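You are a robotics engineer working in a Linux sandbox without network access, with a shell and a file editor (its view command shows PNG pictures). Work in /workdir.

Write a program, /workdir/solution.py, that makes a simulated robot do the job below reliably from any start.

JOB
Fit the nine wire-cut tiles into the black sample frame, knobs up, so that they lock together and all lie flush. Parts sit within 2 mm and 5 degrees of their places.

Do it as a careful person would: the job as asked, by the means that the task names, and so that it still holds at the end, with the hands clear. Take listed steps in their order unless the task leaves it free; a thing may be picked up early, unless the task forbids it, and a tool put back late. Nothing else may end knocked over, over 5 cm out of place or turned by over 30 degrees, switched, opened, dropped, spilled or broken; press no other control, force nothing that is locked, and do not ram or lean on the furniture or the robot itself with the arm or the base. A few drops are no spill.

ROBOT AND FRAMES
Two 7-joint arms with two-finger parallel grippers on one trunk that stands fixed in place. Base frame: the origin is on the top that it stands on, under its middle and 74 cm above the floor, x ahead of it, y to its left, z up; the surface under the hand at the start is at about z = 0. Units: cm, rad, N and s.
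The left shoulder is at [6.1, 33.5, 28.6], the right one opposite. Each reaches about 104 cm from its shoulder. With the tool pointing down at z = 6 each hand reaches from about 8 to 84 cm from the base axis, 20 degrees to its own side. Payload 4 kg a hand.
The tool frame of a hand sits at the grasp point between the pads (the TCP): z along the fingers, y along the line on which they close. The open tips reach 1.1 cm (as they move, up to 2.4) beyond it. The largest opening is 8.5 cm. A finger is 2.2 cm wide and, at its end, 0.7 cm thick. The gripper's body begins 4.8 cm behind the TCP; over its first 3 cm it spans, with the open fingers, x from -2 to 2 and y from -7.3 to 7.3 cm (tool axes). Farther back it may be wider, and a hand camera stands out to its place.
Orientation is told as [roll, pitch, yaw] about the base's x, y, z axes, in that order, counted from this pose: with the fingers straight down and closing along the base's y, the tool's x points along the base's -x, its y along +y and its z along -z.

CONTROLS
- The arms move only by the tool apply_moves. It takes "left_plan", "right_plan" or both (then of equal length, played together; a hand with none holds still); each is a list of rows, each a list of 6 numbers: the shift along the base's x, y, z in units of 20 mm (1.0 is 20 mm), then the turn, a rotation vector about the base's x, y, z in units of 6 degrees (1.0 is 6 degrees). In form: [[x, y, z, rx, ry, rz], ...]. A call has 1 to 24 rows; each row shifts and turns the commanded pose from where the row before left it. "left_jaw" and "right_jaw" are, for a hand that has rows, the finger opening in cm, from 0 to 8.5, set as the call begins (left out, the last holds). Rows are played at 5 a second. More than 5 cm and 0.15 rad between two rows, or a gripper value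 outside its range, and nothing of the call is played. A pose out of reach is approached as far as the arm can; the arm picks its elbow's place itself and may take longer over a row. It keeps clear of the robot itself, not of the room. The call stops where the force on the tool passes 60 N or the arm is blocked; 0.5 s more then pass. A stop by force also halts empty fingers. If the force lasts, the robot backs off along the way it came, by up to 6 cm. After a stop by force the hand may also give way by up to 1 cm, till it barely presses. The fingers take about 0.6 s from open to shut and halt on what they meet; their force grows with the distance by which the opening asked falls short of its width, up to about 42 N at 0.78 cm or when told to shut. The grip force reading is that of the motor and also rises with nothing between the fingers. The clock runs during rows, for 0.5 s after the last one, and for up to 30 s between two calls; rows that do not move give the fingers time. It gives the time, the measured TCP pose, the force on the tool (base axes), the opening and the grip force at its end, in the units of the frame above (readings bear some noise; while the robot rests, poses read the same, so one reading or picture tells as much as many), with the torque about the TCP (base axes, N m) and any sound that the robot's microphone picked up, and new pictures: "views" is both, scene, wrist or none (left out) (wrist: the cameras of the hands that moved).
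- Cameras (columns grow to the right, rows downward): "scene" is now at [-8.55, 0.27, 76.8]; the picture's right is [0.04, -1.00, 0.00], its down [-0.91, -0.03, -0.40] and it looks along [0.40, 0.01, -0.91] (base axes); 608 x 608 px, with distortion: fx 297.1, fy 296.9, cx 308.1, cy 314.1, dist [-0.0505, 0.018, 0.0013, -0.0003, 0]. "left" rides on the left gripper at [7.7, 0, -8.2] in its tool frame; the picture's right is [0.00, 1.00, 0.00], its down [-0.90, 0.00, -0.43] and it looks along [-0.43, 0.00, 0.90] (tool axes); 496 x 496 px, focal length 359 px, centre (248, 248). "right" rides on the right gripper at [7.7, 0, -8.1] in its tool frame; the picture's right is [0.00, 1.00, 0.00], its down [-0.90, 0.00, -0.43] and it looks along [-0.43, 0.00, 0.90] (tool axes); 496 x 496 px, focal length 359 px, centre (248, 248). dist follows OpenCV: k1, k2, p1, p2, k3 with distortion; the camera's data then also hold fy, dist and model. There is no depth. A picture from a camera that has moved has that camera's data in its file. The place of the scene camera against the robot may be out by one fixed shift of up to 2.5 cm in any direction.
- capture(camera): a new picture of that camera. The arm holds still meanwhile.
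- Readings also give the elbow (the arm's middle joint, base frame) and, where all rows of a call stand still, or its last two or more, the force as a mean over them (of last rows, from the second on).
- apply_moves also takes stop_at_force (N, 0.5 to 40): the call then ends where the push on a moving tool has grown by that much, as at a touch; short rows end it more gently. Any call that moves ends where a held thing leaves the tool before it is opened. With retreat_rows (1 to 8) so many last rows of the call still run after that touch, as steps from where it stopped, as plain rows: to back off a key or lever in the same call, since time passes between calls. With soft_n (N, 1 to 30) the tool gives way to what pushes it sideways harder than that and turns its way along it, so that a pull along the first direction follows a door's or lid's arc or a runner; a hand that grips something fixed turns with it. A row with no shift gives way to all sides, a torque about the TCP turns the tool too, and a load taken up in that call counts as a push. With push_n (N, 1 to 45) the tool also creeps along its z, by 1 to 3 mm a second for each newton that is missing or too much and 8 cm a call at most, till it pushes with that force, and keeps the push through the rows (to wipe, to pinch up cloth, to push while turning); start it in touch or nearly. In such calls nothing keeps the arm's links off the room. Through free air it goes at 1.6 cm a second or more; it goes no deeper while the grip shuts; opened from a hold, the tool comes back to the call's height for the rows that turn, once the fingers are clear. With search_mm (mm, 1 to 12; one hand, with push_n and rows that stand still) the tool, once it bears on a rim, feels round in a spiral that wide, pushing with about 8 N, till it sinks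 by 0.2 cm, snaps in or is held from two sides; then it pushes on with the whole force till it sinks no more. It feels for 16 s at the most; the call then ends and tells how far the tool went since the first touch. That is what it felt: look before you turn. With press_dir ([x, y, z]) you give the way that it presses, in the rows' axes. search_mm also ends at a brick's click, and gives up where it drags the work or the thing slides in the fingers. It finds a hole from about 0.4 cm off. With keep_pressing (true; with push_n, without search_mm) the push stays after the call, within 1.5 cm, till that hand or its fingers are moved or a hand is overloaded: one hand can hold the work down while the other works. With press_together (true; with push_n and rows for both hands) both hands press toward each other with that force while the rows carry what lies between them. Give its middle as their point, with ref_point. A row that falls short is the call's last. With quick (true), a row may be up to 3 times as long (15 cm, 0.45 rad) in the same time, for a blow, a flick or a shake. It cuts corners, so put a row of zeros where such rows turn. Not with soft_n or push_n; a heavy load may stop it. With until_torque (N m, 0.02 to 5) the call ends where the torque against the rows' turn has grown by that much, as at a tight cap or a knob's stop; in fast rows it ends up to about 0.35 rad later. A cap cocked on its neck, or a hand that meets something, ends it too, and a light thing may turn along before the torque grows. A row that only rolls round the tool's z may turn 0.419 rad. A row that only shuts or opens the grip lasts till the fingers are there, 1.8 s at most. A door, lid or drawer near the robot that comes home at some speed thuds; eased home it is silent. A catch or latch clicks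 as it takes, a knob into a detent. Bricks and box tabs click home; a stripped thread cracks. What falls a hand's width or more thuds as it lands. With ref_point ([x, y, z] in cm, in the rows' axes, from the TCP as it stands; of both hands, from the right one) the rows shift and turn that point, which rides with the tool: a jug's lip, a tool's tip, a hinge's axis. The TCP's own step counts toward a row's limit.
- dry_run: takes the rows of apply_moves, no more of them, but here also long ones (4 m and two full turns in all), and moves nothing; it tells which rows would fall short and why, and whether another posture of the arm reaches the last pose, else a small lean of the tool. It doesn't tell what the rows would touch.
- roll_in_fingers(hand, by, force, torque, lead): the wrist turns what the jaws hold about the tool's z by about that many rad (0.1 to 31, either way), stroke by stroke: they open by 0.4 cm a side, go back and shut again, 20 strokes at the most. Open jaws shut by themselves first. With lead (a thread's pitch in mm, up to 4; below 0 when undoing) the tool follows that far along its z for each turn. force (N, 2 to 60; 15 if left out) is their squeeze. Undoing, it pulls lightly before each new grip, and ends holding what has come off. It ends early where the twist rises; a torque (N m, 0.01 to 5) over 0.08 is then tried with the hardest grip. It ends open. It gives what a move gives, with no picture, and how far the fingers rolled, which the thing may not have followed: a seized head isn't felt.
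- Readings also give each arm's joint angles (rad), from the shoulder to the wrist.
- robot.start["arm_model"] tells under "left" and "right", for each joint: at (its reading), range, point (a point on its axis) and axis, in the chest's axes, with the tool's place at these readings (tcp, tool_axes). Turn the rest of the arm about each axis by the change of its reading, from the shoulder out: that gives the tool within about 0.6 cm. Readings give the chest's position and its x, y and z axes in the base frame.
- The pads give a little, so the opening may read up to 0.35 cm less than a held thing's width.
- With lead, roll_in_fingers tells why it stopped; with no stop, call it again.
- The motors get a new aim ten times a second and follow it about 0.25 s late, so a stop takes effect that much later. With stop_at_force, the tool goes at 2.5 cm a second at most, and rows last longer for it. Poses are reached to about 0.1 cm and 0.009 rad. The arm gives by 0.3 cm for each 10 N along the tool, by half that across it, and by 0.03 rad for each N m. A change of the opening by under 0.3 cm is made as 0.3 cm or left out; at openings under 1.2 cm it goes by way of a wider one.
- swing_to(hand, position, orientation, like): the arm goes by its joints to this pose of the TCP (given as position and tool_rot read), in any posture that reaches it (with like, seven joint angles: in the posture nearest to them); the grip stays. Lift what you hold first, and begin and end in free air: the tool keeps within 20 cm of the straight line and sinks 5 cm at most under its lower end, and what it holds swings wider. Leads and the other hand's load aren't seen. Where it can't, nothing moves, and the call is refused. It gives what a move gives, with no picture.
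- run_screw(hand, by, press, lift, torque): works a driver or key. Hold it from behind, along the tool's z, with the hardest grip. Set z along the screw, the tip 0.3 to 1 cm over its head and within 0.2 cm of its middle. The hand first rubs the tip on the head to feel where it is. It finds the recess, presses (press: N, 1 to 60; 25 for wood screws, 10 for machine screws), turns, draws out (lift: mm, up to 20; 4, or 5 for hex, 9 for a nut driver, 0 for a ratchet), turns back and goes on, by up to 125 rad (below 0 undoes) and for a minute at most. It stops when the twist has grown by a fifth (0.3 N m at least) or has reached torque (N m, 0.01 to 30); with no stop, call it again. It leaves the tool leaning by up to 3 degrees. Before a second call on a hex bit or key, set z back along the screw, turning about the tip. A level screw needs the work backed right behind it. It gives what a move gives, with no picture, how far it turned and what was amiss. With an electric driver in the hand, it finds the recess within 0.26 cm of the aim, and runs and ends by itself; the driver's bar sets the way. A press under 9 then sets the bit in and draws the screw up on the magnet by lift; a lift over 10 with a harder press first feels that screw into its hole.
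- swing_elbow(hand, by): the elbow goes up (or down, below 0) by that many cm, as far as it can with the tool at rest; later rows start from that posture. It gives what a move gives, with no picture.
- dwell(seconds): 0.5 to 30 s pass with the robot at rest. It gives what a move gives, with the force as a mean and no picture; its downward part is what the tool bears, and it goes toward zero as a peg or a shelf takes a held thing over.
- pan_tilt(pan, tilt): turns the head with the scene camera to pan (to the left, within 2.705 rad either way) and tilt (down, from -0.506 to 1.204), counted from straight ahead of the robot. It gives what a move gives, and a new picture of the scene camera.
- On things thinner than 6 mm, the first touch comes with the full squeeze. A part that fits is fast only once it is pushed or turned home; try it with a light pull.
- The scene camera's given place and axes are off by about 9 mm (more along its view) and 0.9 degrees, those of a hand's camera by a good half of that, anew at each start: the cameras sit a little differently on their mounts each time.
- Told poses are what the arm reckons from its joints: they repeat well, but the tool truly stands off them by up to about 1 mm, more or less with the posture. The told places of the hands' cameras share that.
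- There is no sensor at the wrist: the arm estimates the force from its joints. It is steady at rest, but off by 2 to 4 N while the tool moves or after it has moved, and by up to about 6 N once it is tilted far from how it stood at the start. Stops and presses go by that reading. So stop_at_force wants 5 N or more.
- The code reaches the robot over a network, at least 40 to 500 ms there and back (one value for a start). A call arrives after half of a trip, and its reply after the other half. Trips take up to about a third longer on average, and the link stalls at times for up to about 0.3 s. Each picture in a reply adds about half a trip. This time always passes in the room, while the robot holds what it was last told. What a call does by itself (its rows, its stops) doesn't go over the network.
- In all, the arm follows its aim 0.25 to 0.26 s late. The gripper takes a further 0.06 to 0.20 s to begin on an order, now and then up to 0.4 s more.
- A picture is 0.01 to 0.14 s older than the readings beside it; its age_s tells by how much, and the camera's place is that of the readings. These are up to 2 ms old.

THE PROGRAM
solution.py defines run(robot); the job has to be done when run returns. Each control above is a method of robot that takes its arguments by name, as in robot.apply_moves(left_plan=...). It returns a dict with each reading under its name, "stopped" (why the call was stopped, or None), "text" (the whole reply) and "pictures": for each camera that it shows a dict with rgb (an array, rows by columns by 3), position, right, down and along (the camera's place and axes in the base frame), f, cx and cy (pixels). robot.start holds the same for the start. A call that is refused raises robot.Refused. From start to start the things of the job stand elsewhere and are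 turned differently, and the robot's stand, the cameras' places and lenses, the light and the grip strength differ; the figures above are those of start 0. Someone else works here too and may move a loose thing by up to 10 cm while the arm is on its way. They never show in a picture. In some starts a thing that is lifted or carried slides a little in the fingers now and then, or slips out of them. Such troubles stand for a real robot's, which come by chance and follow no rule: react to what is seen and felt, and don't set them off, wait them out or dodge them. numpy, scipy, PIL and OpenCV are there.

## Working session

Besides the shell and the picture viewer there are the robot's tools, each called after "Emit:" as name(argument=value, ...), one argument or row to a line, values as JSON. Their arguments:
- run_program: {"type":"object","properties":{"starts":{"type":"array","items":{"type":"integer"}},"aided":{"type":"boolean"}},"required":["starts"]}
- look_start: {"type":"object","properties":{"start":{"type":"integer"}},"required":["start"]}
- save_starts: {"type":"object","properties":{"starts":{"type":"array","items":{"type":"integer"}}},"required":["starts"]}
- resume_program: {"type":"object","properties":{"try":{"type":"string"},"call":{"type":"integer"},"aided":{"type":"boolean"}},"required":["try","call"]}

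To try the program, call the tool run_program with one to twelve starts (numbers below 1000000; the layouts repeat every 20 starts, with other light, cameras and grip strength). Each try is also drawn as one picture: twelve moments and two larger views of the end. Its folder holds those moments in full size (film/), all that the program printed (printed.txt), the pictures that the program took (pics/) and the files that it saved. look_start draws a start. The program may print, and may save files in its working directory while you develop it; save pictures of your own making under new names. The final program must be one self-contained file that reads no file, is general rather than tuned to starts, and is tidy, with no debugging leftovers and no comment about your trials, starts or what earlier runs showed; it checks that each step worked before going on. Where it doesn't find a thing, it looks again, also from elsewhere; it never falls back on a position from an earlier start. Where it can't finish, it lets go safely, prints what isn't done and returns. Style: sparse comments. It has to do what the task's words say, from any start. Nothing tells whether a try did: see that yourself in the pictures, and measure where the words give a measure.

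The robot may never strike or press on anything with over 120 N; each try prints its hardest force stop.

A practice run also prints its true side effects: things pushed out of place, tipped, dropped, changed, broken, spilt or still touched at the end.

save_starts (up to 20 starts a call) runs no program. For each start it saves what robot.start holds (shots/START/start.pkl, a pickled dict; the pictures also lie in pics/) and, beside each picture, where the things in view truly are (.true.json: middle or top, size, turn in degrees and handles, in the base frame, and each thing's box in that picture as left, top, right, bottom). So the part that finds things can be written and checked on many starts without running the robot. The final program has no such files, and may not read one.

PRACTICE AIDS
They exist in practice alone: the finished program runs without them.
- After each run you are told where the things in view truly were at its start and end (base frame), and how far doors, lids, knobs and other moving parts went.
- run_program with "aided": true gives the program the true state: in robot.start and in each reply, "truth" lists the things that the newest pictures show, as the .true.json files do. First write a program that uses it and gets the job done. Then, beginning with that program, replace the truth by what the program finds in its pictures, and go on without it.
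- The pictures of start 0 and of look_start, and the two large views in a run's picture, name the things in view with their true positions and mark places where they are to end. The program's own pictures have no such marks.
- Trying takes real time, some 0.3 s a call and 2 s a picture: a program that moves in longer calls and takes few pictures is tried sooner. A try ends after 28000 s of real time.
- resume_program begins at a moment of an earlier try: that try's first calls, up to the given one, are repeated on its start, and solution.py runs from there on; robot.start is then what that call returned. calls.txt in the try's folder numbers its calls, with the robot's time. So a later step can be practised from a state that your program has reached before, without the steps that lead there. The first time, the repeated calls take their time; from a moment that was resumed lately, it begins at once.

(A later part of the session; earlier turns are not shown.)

View /tmp/a.png

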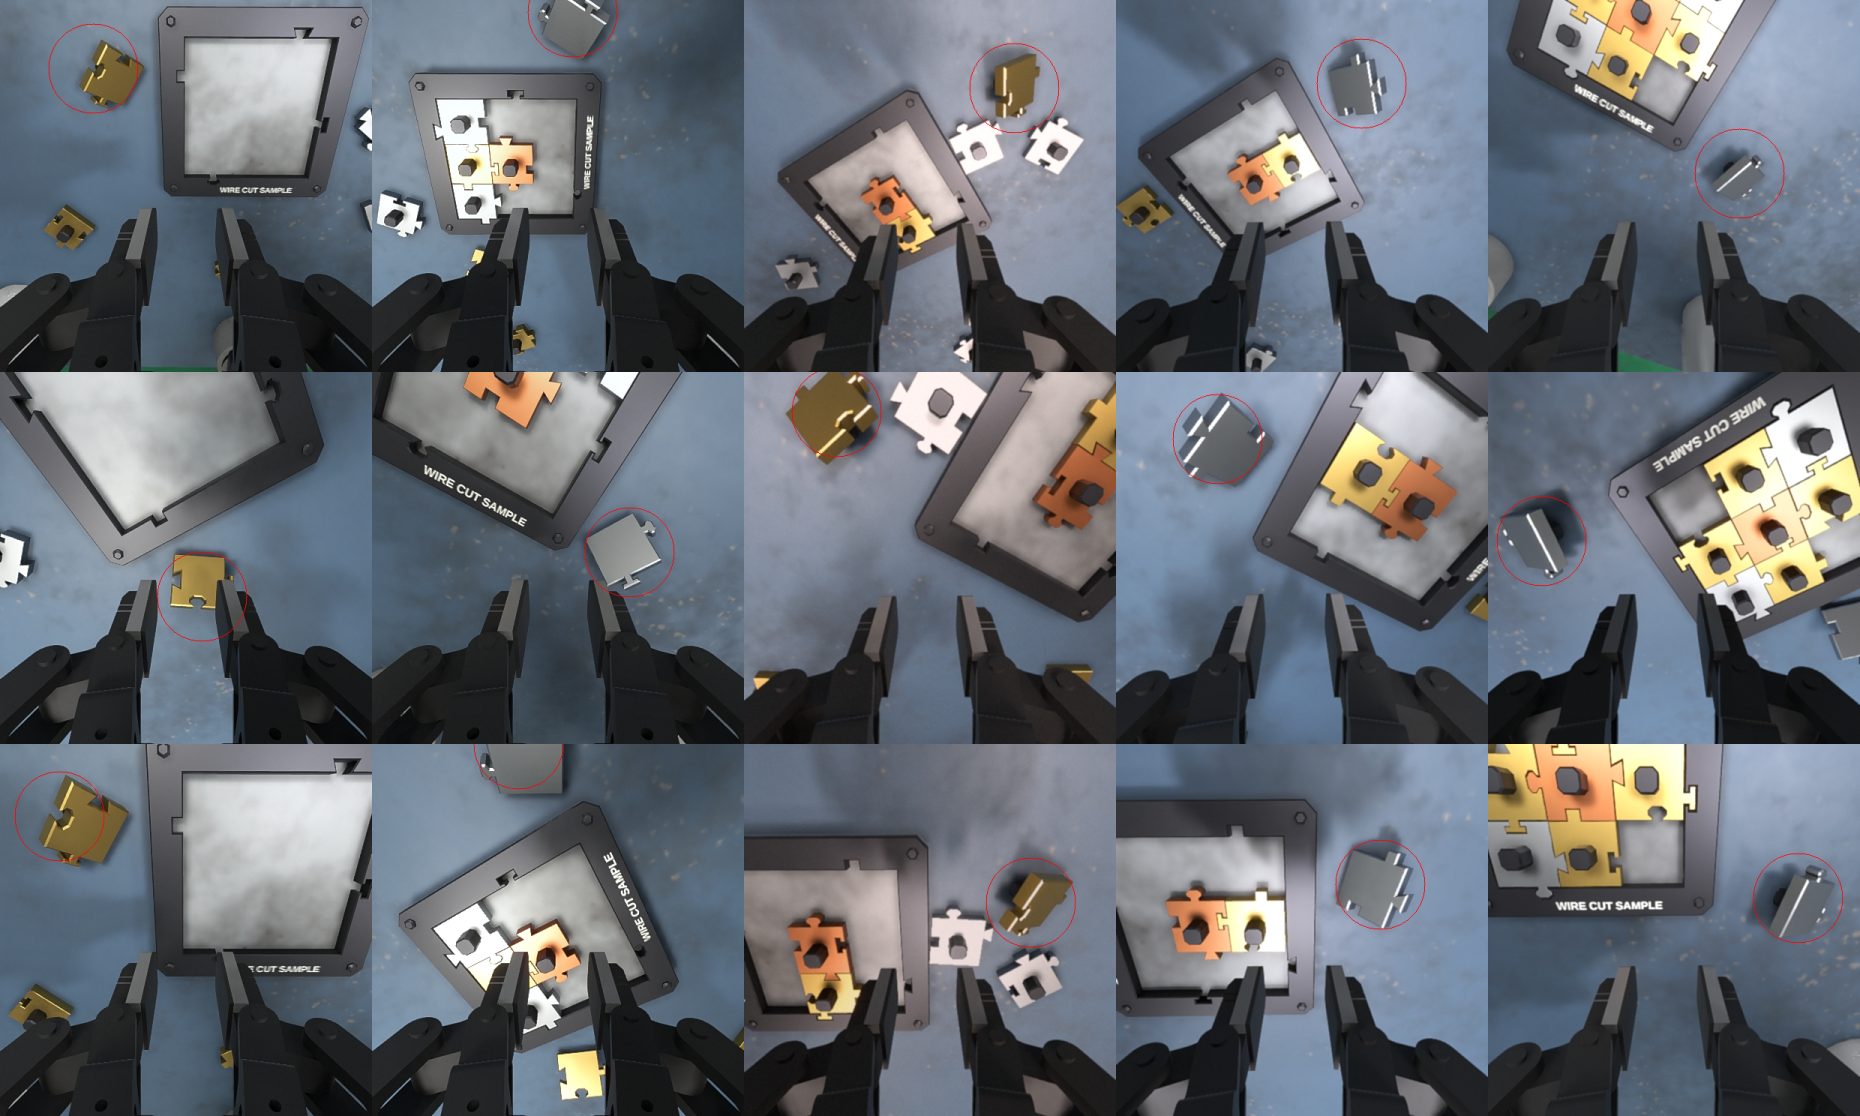

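```bash
cd /workdir; cat src/a_vision.py
```

```text
"""Fit nine interlocking tiles into the sample frame, guided by the hand cameras.

Poses are 4x4 matrices in cm. A hand's pose has z up along the gripper and its camera toward -x.
"""
import itertools
import math
from collections import Counter

import cv2
import numpy as np
from numpy.linalg import inv, norm
from scipy.optimize import least_squares
from scipy.sparse import coo_matrix
from scipy.sparse.csgraph import dijkstra
from scipy.spatial import cKDTree
from scipy.spatial.transform import Rotation

PITCH, TILE_PLAY, FRAME_PLAY, BEVEL = 4.41, 0.04, 0.09, 0.04
THICK, KNOB_TOP, KNOB_WIDTH = 1.1, 2.7, 1.4
FLOOR, RIM, FRAME_HALF = 0.8, 1.9, 8.87
CELLS = list(itertools.product((-1, 0, 1), repeat=2))
SIDES = np.array([[1.0, 0], [0, 1], [-1, 0], [0, -1]])
EAST, NORTH, WEST, SOUTH = range(4)

# The cut: half profiles as (along the side, outward), and each tab's cell, side and offset.
SQUARE = [(0.45, 0), (0.45, 0.70)]
DOVETAIL = [(0.38, 0), (0.71, 0.70)]
TEE = [(0.32, 0), (0.32, 0.35), (0.68, 0.35), (0.68, 0.75)]
ROUND = [(0.32, 0), (0.32, 0.13), (0.58, 0.38), (0.58, 0.60), (0.29, 0.82)]
TABS = [
    ((-1, -1), SOUTH, ROUND, 0.9), ((-1, -1), EAST, DOVETAIL, -0.5),
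    ((0, -1), NORTH, SQUARE, -0.5),
    ((1, -1), WEST, TEE, -0.5), ((1, -1), NORTH, ROUND, 0.5),
    ((-1, 0), SOUTH, TEE, 0),
    ((0, 0), WEST, ROUND, 0), ((0, 0), EAST, DOVETAIL, 0.5),
    ((1, 0), EAST, TEE, -0.9), ((1, 0), NORTH, SQUARE, 0),
    ((-1, 1), SOUTH, DOVETAIL, 0), ((-1, 1), WEST, SQUARE, -0.9),
    ((0, 1), SOUTH, TEE, -0.5), ((0, 1), WEST, SQUARE, 0.5),
    ((1, 1), NORTH, DOVETAIL, -0.9), ((1, 1), WEST, ROUND, -0.5),
]

# An edge counts only where the camera sees its wall at a slope within these bounds.
ANY, AWAY, TOWARD, WELL_TOWARD = (-99, 99), (-99, 0.02), (0.02, 99), (0.15, 99)

# How far a fit may move from its guess: x, y, z and the turns about them.
LEVEL = np.array([1, 1, 0.05, 0.003, 0.003, 0.2])
PERCHED = np.array([1, 1, 0.1, 0.03, 0.03, 0.2])
FREE = np.array([1, 1, 1, 0.2, 0.2, 0.2])
KNOWN = np.array([0.1, 0.1, 0.015, 0.002, 0.002, 0.005])
FLUSH = np.array([0.1, 0.1, 0.005, 0.002, 0.002, 0.03])
FIRM = np.array([0.03, 0.05, 0.02, 0.005, 0.005, 0.01])
SAGGED = np.array([0.03, 0.05, 0.5, 0.005, 0.01, 0.01])
SLID = np.array([0.3, 0.05, 0.5, 0.02, 0.15, 0.05])


def pose(x=0.0, y=0.0, z=0.0, yaw=0.0, pitch=0.0):
    return twist([x, y, z, 0, 0, yaw]) @ twist([0, 0, 0, 0, pitch, 0])


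def twist(v):
    place = np.eye(4)
    place[:3, :3] = Rotation.from_rotvec(v[3:]).as_matrix()
    place[:3, 3] = v[:3]
    return place


def untwist(place):
    return np.r_[place[:3, 3], Rotation.from_matrix(place[:3, :3]).as_rotvec()]


def apply(place, points):
    return np.asarray(points, float) @ place[:3, :3].T + place[:3, 3]


def raised(place, by):
    return pose(z=by) @ place


def heading(place):
    return math.atan2(place[1, 0] - place[0, 1], place[0, 0] + place[1, 1])


def tilt(place):
    return math.acos(np.clip(place[2, 2], -1, 1))


def wrap(angle):
    return (angle + math.pi) % math.tau - math.pi


def box(xs, ys, zs):
    return np.array(list(itertools.product(xs, ys, zs)), float)


def grid(centre, half, step):
    axis = np.arange(-half, half + 0.01, step)
    return np.array(list(itertools.product(axis, axis))) + centre


def turned(place, yaw):
    """A pose turned on the spot to a heading."""
    result = pose(yaw=yaw - heading(place)) @ place
    result[:3, 3] = place[:3, 3]
    return result


def cell_pose(cell):
    return pose(cell[0] * PITCH, cell[1] * PITCH, FLOOR)


def outline(cell, half, grow, tabs=TABS):
    """Anticlockwise outline of the square about a cell, with the tabs and sockets on it."""
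    centre = np.array(cell) * PITCH
    corners = []
    for side, out in enumerate(SIDES):
        along = SIDES[(side + 1) % 4]
        corners.append(half * (out - along))
        for owner, way, profile, offset in tabs:
            root = (owner + SIDES[way] / 2) * PITCH + abs(SIDES[way - 1]) * offset - centre
            if way % 2 == side % 2 and abs(root @ out - half) < 0.01 and abs(root @ along) < half:
                whole = [(-u, v) for u, v in profile] + profile[::-1]
                corners += [root + u * along + v * SIDES[way] for u, v in whole]
    corners = np.array(corners)
    run = np.roll(corners, -1, 0) - corners
    after = run[:, ::-1] * [1, -1] / norm(run, axis=1)[:, None]
    before = np.roll(after, 1, 0)
    return corners + grow * (after + before) / (1 + (after * before).sum(1))[:, None]


def octagon(half, chamfer):
    return np.array([half * SIDES[s] + k * (half - chamfer) * SIDES[(s + 1) % 4]
                     for s in range(4) for k in (-1, 1)])


def edge_points(corners, z, step, facing=ANY, bright=0, shortest=0.25):
    """Rows of x, y, z, direction, facing and bright (1: brighter inside) along an outline."""
    rows = []
    for a, b in zip(corners, np.roll(corners, -1, 0)):
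        length = norm(b - a)
        if length >= shortest:
            way, count = (b - a) / length, max(1, round((length - 0.16) / step))
            for at in 0.08 + (length - 0.16) * (np.arange(count) + 0.5) / count:
                rows.append([*(a + at * way), z, *way, *facing, bright])
    return np.array(rows)


class Model:
    """Edges of a body, and the tops of the knobs that may hide them."""

    def __init__(self, *edges, knobs=()):
        self.edges = np.vstack(edges)
        self.knobs = knobs


def tile_model(cell, tabs=TABS, foot=False):
    """A loose tile; toward the camera, the lower edge of its bevel is the one that shows."""
    top, wall = [outline(cell, PITCH / 2, grow - TILE_PLAY, tabs) for grow in (0, BEVEL)]
    edges = [edge_points(top, THICK, 0.12, AWAY), edge_points(wall, THICK - BEVEL, 0.12, TOWARD),
             edge_points(octagon(KNOB_WIDTH / 2, 0.3), KNOB_TOP - 0.12, 0.15, AWAY)]
    if foot:
        edges.append(edge_points(top, 0.06, 0.15, WELL_TOWARD, shortest=0.6))
    return Model(*edges, knobs=[(0, 0, KNOB_TOP)])


OUTLINES = {cell: outline(cell, PITCH / 2, -TILE_PLAY - 0.015) for cell in CELLS}
BLANK = tile_model((0, 0), tabs=())
TILES = {cell: tile_model(cell) for cell in CELLS}
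HELD = {cell: tile_model(cell, foot=True) for cell in CELLS}
SEATED = {cell: Model(edge_points(c, THICK, 0.12, bright=1), knobs=[(0, 0, KNOB_TOP)])
          for cell, c in OUTLINES.items()}
KNOB = Model(edge_points(octagon(KNOB_WIDTH / 2, 0.3), KNOB_TOP - 0.12, 0.08, AWAY),
             edge_points(octagon(KNOB_WIDTH / 2, 0.3), THICK, 0.08, TOWARD))
POCKET = outline((0, 0), 1.5 * PITCH, FRAME_PLAY)[::-1]
OUTSIDE = octagon(FRAME_HALF, 0.8)
FRAME_SHAPE = Model(edge_points(POCKET, RIM, 0.3, AWAY, shortest=1),
                    edge_points(POCKET, FLOOR, 0.3, WELL_TOWARD, shortest=1),
                    edge_points(OUTSIDE, RIM, 0.3, AWAY))
SOCKETS = Model(*[e[abs(e[:, :2]).max(1) > 1.5 * PITCH + 0.2]
                  for e in [edge_points(POCKET, RIM, 0.1)]])


def frame_model(placed):
    """The frame's top edges, with the tiles that lie in it (their poses by cell)."""
    parts = [edge_points(c, RIM, 0.25, facing) for c in (POCKET, OUTSIDE)
             for facing in (AWAY, WELL_TOWARD)]
    for cell, place in placed.items():
        middle = place[:2, 3]
        parts[:2] = [e[abs(e[:, :2] - middle).max(1) > PITCH / 2 + 0.95] for e in parts[:2]]
        parts.append(edge_points(OUTLINES[cell] @ place[:2, :2].T + middle, RIM, 0.25, bright=1))
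    return Model(*parts, knobs=[(*p[:2, 3], FLOOR + KNOB_TOP) for p in placed.values()])


class View:
    """A picture with its camera; mount corrects the camera's told pose."""

    def __init__(self, picture, mount=np.eye(4)):
        axes = np.array([picture[k] for k in ("right", "down", "along")], float).T
        self.told = twist([*picture["position"], *Rotation.from_matrix(axes).as_rotvec()])
        self.pose = self.told @ mount
        self.focal = np.array([picture["f"], picture.get("fy", picture["f"])])
        self.centre = np.array([picture["cx"], picture["cy"]]) - 0.5
        self.radial = picture.get("dist", (0, 0))[:2]
        self.image = cv2.GaussianBlur(np.float32(picture["rgb"]), (0, 0), 0.7)
        self.grain = np.median(norm(self.image[2:] - self.image[:-2], axis=2)) / 2
        self.free = np.zeros(self.image.shape[:2], np.uint8)
        self.free[3:-3, 3:-3] = 1

    def project(self, points):
        local = (points - self.pose[:3, 3]) @ self.pose[:3, :3]
        flat = local[..., :2] / np.maximum(local[..., 2:], 0.1)
        r2 = np.minimum((flat ** 2).sum(-1, keepdims=True), 3)
        return self.centre + self.focal * flat * (1 + self.radial[0] * r2 + self.radial[1] * r2 ** 2)

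    def read(self, pixels, layer=None):
        at = np.float32(pixels.clip(-9, 2000))
        return cv2.remap(self.image if layer is None else layer, at, None, cv2.INTER_LINEAR)

    def hide(self, points):
        hull = cv2.convexHull(np.int32(self.project(points)))
        cv2.fillConvexPoly(self.free, hull, 0)
        cv2.polylines(self.free, [hull], True, 0, 5)

    def hide_fingers(self, hand, opening):
        gap = opening / 2
        pad = box((-1.1, 1.1), (gap, gap + 0.75), (-2.4, 1.5))
        knuckle = box((-1.4, 1.4), (gap, gap + 2.4), (1.4, 3))
        back = np.vstack([box((-0.8, 0.8), (gap, gap + 1.4), (-1.2,)), knuckle * [0.6, 1, 1]])
        link = np.vstack([knuckle, box((-2, 2), (0, 7.3), (5,))])
        for part, mirror in itertools.product((pad, back, link), (1, -1)):
            self.hide(apply(hand, part * [1, mirror, 1]))

    def flatten(self, plane, half, res):
        """The picture as it lies on a plane, where that is in sight, and the grid's coordinates."""
        axis = np.arange(-half, half, 1 / res)
        x, y = np.meshgrid(axis, axis)
        pixels = self.project(apply(plane, np.dstack([x, y, 0 * x])))
        return self.read(pixels), self.read(pixels, self.free), axis


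def trace(view, model, place, radius):
    """The model's points in sight, their normals in the picture and the way to the nearest edge."""
    points, way, facing, bright = np.split(model.edges, [3, 5, 7], axis=1)
    eye = apply(inv(place), view.pose[:3, 3])
    ray = (eye - points)[:, :2] / (eye[2] - points[:, 2:])
    slope = ray[:, 0] * way[:, 1] - ray[:, 1] * way[:, 0]
    keep = (facing[:, 0] < slope) & (slope <= facing[:, 1])
    for x, y, top in model.knobs:
        to_knob, below = [x, y] - points[:, :2], top - points[:, 2]
        rise = ((to_knob * ray).sum(1) / ((ray ** 2).sum(1) + 1e-9)).clip(0, below)
        keep &= (norm(to_knob - ray * rise[:, None], axis=1) > 0.95) | (below < 0.3)
    pixels = view.project(apply(place, points))
    keep &= view.read(pixels[None], view.free)[0] > 0
    points, way, bright, pixels = points[keep], way[keep], bright[keep], pixels[keep]
    if not keep.any():
        return points, pixels, pixels, np.zeros(0)
    along = view.project(apply(place, points + 0.01 * np.c_[way, 0 * bright])) - pixels
    along /= norm(along, axis=1)[:, None]
    normal = along[:, ::-1] * [-1, 1]
    steps = np.arange(-radius - 1, radius + 1.1, 0.5)
    line = pixels[:, None] + steps[:, None] * normal[:, None]
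    profile = sum(view.read(line + k * along[:, None]) for k in (-1, 0, 1)) / 3
    change = profile[:, 2:] - profile[:, :-2]
    strength = norm(change, axis=2) * ((bright == 0) | (change.sum(2) < 0))
    before, middle, after = strength[:, :-2], strength[:, 1:-1], strength[:, 2:]
    peak = (middle >= before) & (middle > after) & (middle > 1.5 + 1.5 * view.grain)
    merit = peak * np.sqrt(middle) * np.exp(-(steps[2:-2] / radius) ** 2)
    best = np.arange(len(points)), merit.argmax(1)
    bend = np.minimum(before[best] - 2 * middle[best] + after[best], -1e-6)
    offset = steps[2:-2][best[1]] + 0.25 * (before[best] - after[best]) / bend
    return points, pixels, normal, np.where(peak[best], offset, np.inf)


def support(views, model, place):
    """The share of the model's visible edge points that lie on an edge of the pictures."""
    offsets = np.concatenate([trace(view, model, place, 2.5)[3] for view in views])
    return np.exp(-(offsets / 1.3) ** 4).sum() / max(len(offsets), 25)


def fit(views, model, guess, spread, radii=(5, 3, 2, 2), pivot=None, start=np.zeros(6)):
    """Move a model from its guessed pose onto the edges; spread counts in the pivot's axes."""
    pivot = guess if pivot is None else pivot
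    local, v = inv(pivot) @ guess, np.array(start, float)
    for radius in radii:
        place = pivot @ twist(v) @ local
        nudged = [pivot @ twist(v + 1e-4 * unit) @ local for unit in np.eye(6)]
        slopes, offsets = [], []
        for view in views:
            points, pixels, normal, offset = trace(view, model, place, radius)
            found = np.isfinite(offset)
            slopes.append(np.array([((view.project(apply(p, points)) - pixels) * normal).sum(1)
                                    for p in nudged]).T[found] / 1e-4)
            offsets.append(offset[found])
        slopes, offsets, step = np.vstack(slopes), np.concatenate(offsets), np.zeros(6)
        for scale in (radius / 2, radius / 3, radius / 4):
            weight = 1 / (1 + ((offsets - slopes @ step) / scale) ** 2) / (radius / 2) ** 2
            step = np.linalg.solve(slopes.T @ (slopes * weight[:, None]) + np.diag(spread ** -2.0),
                                   slopes.T @ (weight * offsets) - v / spread ** 2)
        v += step
    return pivot @ twist(v) @ local


def spot_frame(view, around, half):
    """Score and rough pose (up to quarter turns) of a light square in a dark border."""
    res = 3
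    plane = pose(*around, 1.3)
    image, seen, axis = view.flatten(plane, half + 11, res)
    shade = np.log(image.mean(2) + 10)
    shade[seen == 0] = np.median(shade[seen > 0]) if seen.any() else 0
    x, y = np.meshgrid(*[np.arange(-11 * res, 11 * res + 1) / res] * 2)
    best = (0, plane)
    for yaw in np.radians(np.arange(0, 90, 3)):
        c, s = math.cos(yaw), math.sin(yaw)
        ring = np.maximum(abs(c * x + s * y), abs(c * y - s * x))
        pattern = np.select([ring < 5, ring < 1.5 * PITCH, ring < FRAME_HALF, ring < 10.5],
                            [0.3, 1, -1.2, 0.4], 0)
        scores = cv2.matchTemplate(shade, np.float32(pattern), cv2.TM_CCOEFF_NORMED)
        _, score, _, (col, row) = cv2.minMaxLoc(scores)
        if score > best[0]:
            best = score, pose(*around) @ pose(axis[col] + 11, axis[row] + 11, 0, yaw)
    return best


def spot_tiles(view, plane, half, res=5):
    """Scores and rough poses of squares with a dark knob that stand on a plane, best first."""
    image, seen, axis = view.flatten(plane @ pose(z=THICK), half, res)
    tops = view.flatten(plane @ pose(z=KNOB_TOP - 0.2), half, res)[0]
    image = cv2.GaussianBlur(image, (0, 0), 0.7)
    slope = (cv2.Sobel(image, -1, 1, 0) + 1j * cv2.Sobel(image, -1, 0, 1)) / 8
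    field = (slope ** 2).sum(2)
    field *= cv2.erode(seen, np.ones((5, 5))) / (abs(field) + 25)
    size = math.ceil(3.2 * res)
    yaws, scores = np.radians(np.arange(0, 90, 7.5)), []
    sides = BLANK.edges[BLANK.edges[:, 2] == THICK]
    for yaw in yaws:
        at = (sides[:, 0] + 1j * sides[:, 1]) * np.exp(1j * yaw) * res + size * (1 + 1j)
        kernel = np.zeros((2 * size + 1,) * 2, complex)
        np.add.at(kernel, (np.int32(at.imag.round()), np.int32(at.real.round())),
                  -((sides[:, 3] + 1j * sides[:, 4]) * np.exp(1j * yaw)) ** 2 / len(sides))
        scores.append(sum(cv2.filter2D(np.float32(part(field)), -1, np.float32(part(kernel)))
                          for part in (np.real, np.imag)))
    reach = np.hypot(*np.meshgrid(*[np.arange(-size, size + 1) / res] * 2))
    knob, plate = [cv2.filter2D(layer.mean(2), -1, np.float32(mask / mask.sum())) + 5
                   for layer, mask in ((tops, reach < 0.5), (image, abs(reach - 1.6) < 0.4))]
    score = np.max(scores, 0) + 0.4 * np.clip(np.log(plate / knob) / 0.5 - 1, -1, 0)
    peaks = np.argwhere((score == cv2.dilate(score, np.ones((3 * res,) * 2))) & (score > 0.25))
    turn = yaws[np.argmax(scores, 0)]
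    spots = [(score[r, c], plane @ pose(axis[c], axis[r], 0, turn[r, c])) for r, c in peaks]
    return sorted(spots, key=lambda spot: -spot[0])


def identify(views, guess, spread):
    """Which tile stands at a rough pose: its cell, pose, support and lead over the next reading."""
    square = fit(views, BLANK, guess, spread, (6, 4, 3))
    turned = [square @ pose(yaw=k * math.pi / 2) for k in range(4)]
    readings = sorted(((support(views, TILES[cell], place), cell, k)
                       for cell in CELLS for k, place in enumerate(turned)), reverse=True)
    refined = []
    for _, cell, k in readings[:3]:
        place = fit(views, TILES[cell], turned[k], spread, (3, 2, 2))
        refined.append((support(views, TILES[cell], place), cell, place))
    (score, cell, place), (second, _, _), _ = sorted(refined, key=lambda r: -r[0])
    return cell, place, score, score - second


def locate(views, cell, near, others):
    """The pose of a tile that lies near a point at any height and slant, or None."""
    planes = [(pose(*near, z), 14) for z in (0, FLOOR, RIM)]
    planes += [(pose(*at, 1.3, k * math.tau / 8, slant), 5.5)
               for at in grid(near, 4, 4) for k in range(8) for slant in (0.3, 0.6)]
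    model, readings = TILES[cell], []
    for view in views:
        spots = [spot for plane, half in planes for spot in spot_tiles(view, plane, half)
                 if all(norm((spot[1] - other)[:2, 3]) > 1.2 for other in others)]
        fits = [fit([view], model, rough @ pose(yaw=k * math.pi / 2), FREE, (8, 6, 4, 3, 2))
                for _, rough in sorted(spots, key=lambda spot: -spot[0])[:30] for k in range(4)]
        for place in sorted(fits, key=lambda place: -support([view], model, place))[:5]:
            place = fit(views, model, place, FREE, (10, 6, 4, 3, 2, 2))
            if -0.3 < place[2, 3] < 4 and support(views, KNOB, place) > 0.4:
                readings.append((support(views, model, place), place))
    score, place = max(readings, key=lambda reading: reading[0], default=(0, None))
    log("locate", cell, score, None if place is None else np.r_[place[:3, 3], tilt(place)])
    return place if score > 0.7 else None


def see_held(view, cell, hand, held):
    """A held tile's pose in the hand and its support, whether or not it has slid."""
    model, pivot = HELD[cell], hand @ pose(z=0.6 - TIP)
    place = fit([view], model, hand @ held, FIRM, (3, 2, 2), pivot)
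    score = support([view], model, place)
    for spread, shifts, pitches in ((SAGGED, (0,), (0,)), (SLID, (0, -0.3, 0.3), (0, -0.2, 0.2))):
        if score < 0.85:
            slid = max((fit([view], model, hand @ held, spread, (6, 4, 3, 2, 2), pivot, (x, 0, z, 0, by, 0))
                        for x, z, by in itertools.product(shifts, (0, -0.3, -0.6, -0.9), pitches)),
                       key=lambda slid: support([view], model, slid))
            if support([view], model, slid) > score + 0.08:
                place, score = slid, support([view], model, slid)
    log("held", untwist(inv(pivot) @ place @ inv(hand @ held) @ pivot), score)
    return inv(hand) @ place, score


def see_frame(view, around, half, known=None):
    """The frame's pose in a view of all of it, or None."""
    score, rough = spot_frame(view, around, half)
    if score < 0.25:
        return None
    place = fit([view], FRAME_SHAPE, rough, FREE * [1, 1, 1, 0.1, 0.1, 1], (10, 8, 6, 4, 3))
    turned = [fit([view], frame_model({}), place @ pose(yaw=k * math.pi / 2), FREE, (3, 2, 2))
              for k in range(4)]
    if known is not None:
        place = min(turned, key=lambda p: abs(wrap(heading(p) - heading(known))))
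    else:
        second, first = sorted((support([view], SOCKETS, p), k) for k, p in enumerate(turned))[2:]
        if first[0] - second[0] < 0.15:
            return None
        place = turned[first[1]]
    return place if support([view], frame_model({}), place) > 0.5 else None


def calibrate(sightings):
    """Mount correction, frame pose and misfit, from pairs of a view and the frame as seen in it."""
    def errors(v):
        top = pose(v[6], v[7], RIM, v[8])
        misses = [untwist(inv(top) @ view.told @ twist(v[:6]) @ inv(view.pose) @ seen @ pose(z=RIM))
                  / [0.04, 0.04, 0.05, 0.006, 0.006, 0.002] for view, seen in sightings]
        return np.r_[np.ravel(misses), v[:3] / 0.5, v[3:6] / 0.01]

    first = sightings[0][1]
    result = least_squares(errors, np.r_[np.zeros(6), first[:2, 3], heading(first)], loss="soft_l1")
    v = result.x
    return twist(v[:6]), pose(v[6], v[7], 0, v[8]), np.sqrt(np.mean(result.fun[:-6] ** 2))
```

```bash
cd /workdir; cat src/b_arm.py; cat dev/build.sh dev/log.py dev/inject.py
```

```text
# The robot, in cm and rad.
TIP, WRIST, CAMERA_REACH = 2.36, 31.0, 9.5
NEAREST, FARTHEST = 24.6, 72.5
OPEN, GIVE = 2.8, 0.035
STILL = [0.0] * 6


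class Trouble(Exception):
    """The job can't go on."""


class Arm:
    def __init__(self, robot, side):
        self.robot, self.side = robot, side
        self.sign = 1 if side == "left" else -1
        self.shoulder = np.array([6.1, 33.5 * self.sign, 28.6])
        self.mount = None
        self.note(robot.start)
        self.aim = self.pose

    def note(self, reply):
        self.reply = reply
        turn = Rotation.from_euler("xyz", reply[self.side + "_tool_rot"]).as_rotvec()
        self.pose = twist([*reply[self.side + "_position"], *turn])
        self.opening = reply[self.side + "_grip_width"]
        self.last_joint = reply[self.side + "_joint angles"][6]

    def holds(self):
        return abs(self.opening - KNOB_WIDTH) < 0.3

    def stretch(self, place):
        return norm(apply(place, [0, 0, WRIST]) - self.shoulder)

    def neutral(self, place):
        """The heading that leaves the last joint in the middle of its range."""
        x, y, _ = apply(place, [0, 0, WRIST]) - self.shoulder
        return math.atan2(y, x) + self.sign * math.pi

    def wound(self, place):
        return wrap(heading(place) - self.neutral(place))

    def strain(self, place):
        """How awkward a pose is for this arm; infinite where it is out of reach."""
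        stretch = self.stretch(place)
        if not NEAREST < stretch < FARTHEST:
            return math.inf
        camera = apply(place, [-CAMERA_REACH, 0, 0])
        return (max(0, 27 - stretch) * 0.3 + max(0, stretch - 60) * 0.1
                + max(0, abs(self.wound(place)) - 1.9) * 2
                + max(0, 14 - norm(camera[:2])) * 0.2)

    def rows(self, goals, step, turn):
        """Rows through the goals; turns go the way round that the last joint allows."""
        here, rows = self.aim, []
        yaw = self.neutral(here) - self.sign * self.last_joint
        yaw += wrap(heading(here) - yaw)
        for goal in goals:
            by = wrap(heading(goal) - yaw)
            if abs(by) > 0.4 or abs(yaw + by - self.neutral(goal)) > 3.5:
                by = self.neutral(goal) + self.wound(goal) - yaw
            shift = goal[:3, 3] - here[:3, 3]
            lean, new_lean = [untwist(pose(yaw=-heading(p)) @ p)[3:] for p in (here, goal)]
            count = math.ceil(max(norm(shift) / step, (abs(by) + norm(new_lean - lean)) / turn, 1))
            part = np.linspace(0, 1, count + 1)[:, None]
            turns = (Rotation.from_rotvec((yaw + part * by) * [0, 0, 1])
                     * Rotation.from_rotvec(lean + part * (new_lean - lean)))
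            rows += [[*(shift / count / 2), *(change / math.radians(6))]
                     for change in (turns[1:] * turns[:-1].inv()).as_rotvec()]
            here, yaw = goal, yaw + by
        return [[float(v) for v in row] for row in rows]

    def can(self, *goals):
        try:
            reply = self.robot.dry_run(**{self.side + "_plan": self.rows(goals, 40, 1.2)})
        except self.robot.Refused:
            return False
        return "every row is in reach" in reply["text"]

    def move(self, *goals, step=4.0, jaw=None, touch=None, rest=0, look=False):
        """Go through the goals; False if the arm was stopped or fell short."""
        rows = self.rows(goals, step, 0.14) + [STILL] * (2 if look else rest)
        while rows:
            call = {self.side + "_plan": rows[:24], self.side + "_jaw": jaw, "stop_at_force": touch,
                    "views": "wrist" if look and len(rows) <= 24 else None}
            rows = rows[24:]
            self.note(self.robot.apply_moves(**{k: v for k, v in call.items() if v is not None}))
            if self.reply["stopped"] or "out of reach" in self.reply["text"]:
                self.aim = self.pose
                return False
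        self.aim = goals[-1] if goals else self.aim
        if look and norm((self.aim - self.pose)[:3, 3]) > 0.15:
            log("miss", untwist(inv(self.aim) @ self.pose))
            self.aim = self.pose
        return True

    def press(self, force):
        """Push straight down with a force."""
        self.note(self.robot.apply_moves(**{self.side + "_plan": [STILL] * 5},
                                         push_n=force, press_dir=[0, 0, -1]))
        self.aim = raised(self.pose, -GIVE * force)

    def settle(self, goal):
        """Bring the measured pose onto the goal; returns the command's lead over it."""
        self.move(self.aim @ inv(self.pose) @ goal, step=0.5, touch=10, rest=1)
        for _ in range(4):
            miss = untwist(inv(self.pose) @ goal)
            if norm(miss[:2]) < 0.04 and abs(miss[5]) < 0.006:
                break
            self.move(self.aim @ twist(miss * [0.7, 0.7, 0, 0, 0, 0.7]), rest=1)
        return self.aim @ inv(goal)

    def view(self):
        """The hand camera's picture from where the arm stands."""
        pictures = self.reply["pictures"]
        if self.side not in pictures:
            pictures = self.robot.capture(camera=self.side)["pictures"]
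        view = View(pictures[self.side], np.eye(4) if self.mount is None else self.mount)
        view.hide_fingers(self.pose, self.opening)
        return view

    def rise(self, height):
        self.move(raised(self.aim, max(0.0, height - self.aim[2, 3])))
cd /workdir && cat src/a_vision.py src/b_arm.py src/c_job.py dev/log.py > solution.py && python3 -m pyflakes solution.py 2>/dev/null; python3 -c "import solution"; date


def log(*a):
    def f(x):
        if isinstance(x, np.ndarray): return "[" + " ".join(f"{v:.3f}" for v in x.ravel()) + "]"
        return f"{x:.2f}" if isinstance(x, float) else str(x)
    with open("log.txt", "a") as out:
        print(f"#{CALLS[0]}", *map(f, a), file=out)


CALLS = [0]
class Counted:
    def __init__(self, robot): self._r = robot
    def __getattr__(self, k):
        v = getattr(self._r, k)
        if k in ("start", "Refused"): return v
        def call(**kw):
            r = v(**kw); CALLS[0] += 1
            extra = [l for l in r["text"].split("\n") if not l.startswith(("time_s", "left_", "right_", "chest", "head", "every row", "taken")) and "joints allow" not in l]
            if r.get("pictures") or k == "apply_moves":
                import pickle
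                q = dict(r, kw=kw, n=CALLS[0], pictures={c: dict(p, rgb=cv2.imencode(".png", p["rgb"])[1]) for c, p in r["pictures"].items()})
                with open("replies.pkl", "ab") as out: pickle.dump(q, out)
            if extra: log("   !", k, " | ".join(extra).split("; the commanded")[0][:300])
            return r
        return call
_run = run
def run(robot):
    _run(Counted(robot))
_rng=[None]; _count=Counter()
def _carry(self, cell, target):
    arm=self.arm
    if _rng[0] is None: _rng[0]=np.random.default_rng(int(abs(self.frame[0,3]*1e4+self.frame[1,3]*1e3)))
    way=self.carry_way(cell, arm.aim, inv(self.held), target)
    if _count[cell]>=1 or not self.on_frame(target[:2,3]):
        return arm.move(*way, step=2.5) and arm.holds()
    _count[cell]+=1
    rows=arm.rows(way,2.5,0.14)
    at=arm.aim[:3,3]+2*np.cumsum(np.array(rows)[:,:3],0)
    r=np.abs(apply(inv(self.frame),at)[:,:2]).max(1)
    k=int(np.argmax(r<_rng[0].uniform(8,12.5)))
    if _rng[0].random()<0.25: k=len(rows)-2
    k=max(3,min(k-1,len(rows)-2))
    for i in range(0,k,24): self.robot.apply_moves(**{arm.side+"_plan":rows[:k][i:i+24]})
    arm.note(self.robot.apply_moves(**{arm.side+"_plan":rows[k:k+2],arm.side+"_jaw":2.2}))
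    arm.aim=arm.pose
    log("INJECT",cell,apply(inv(self.frame),arm.pose[:3,3]))
    arm.move(raised(arm.aim,2)); arm.move(jaw=0,rest=3); arm.move(raised(arm.aim,-1))
    return False
Job.carry=_carry
```

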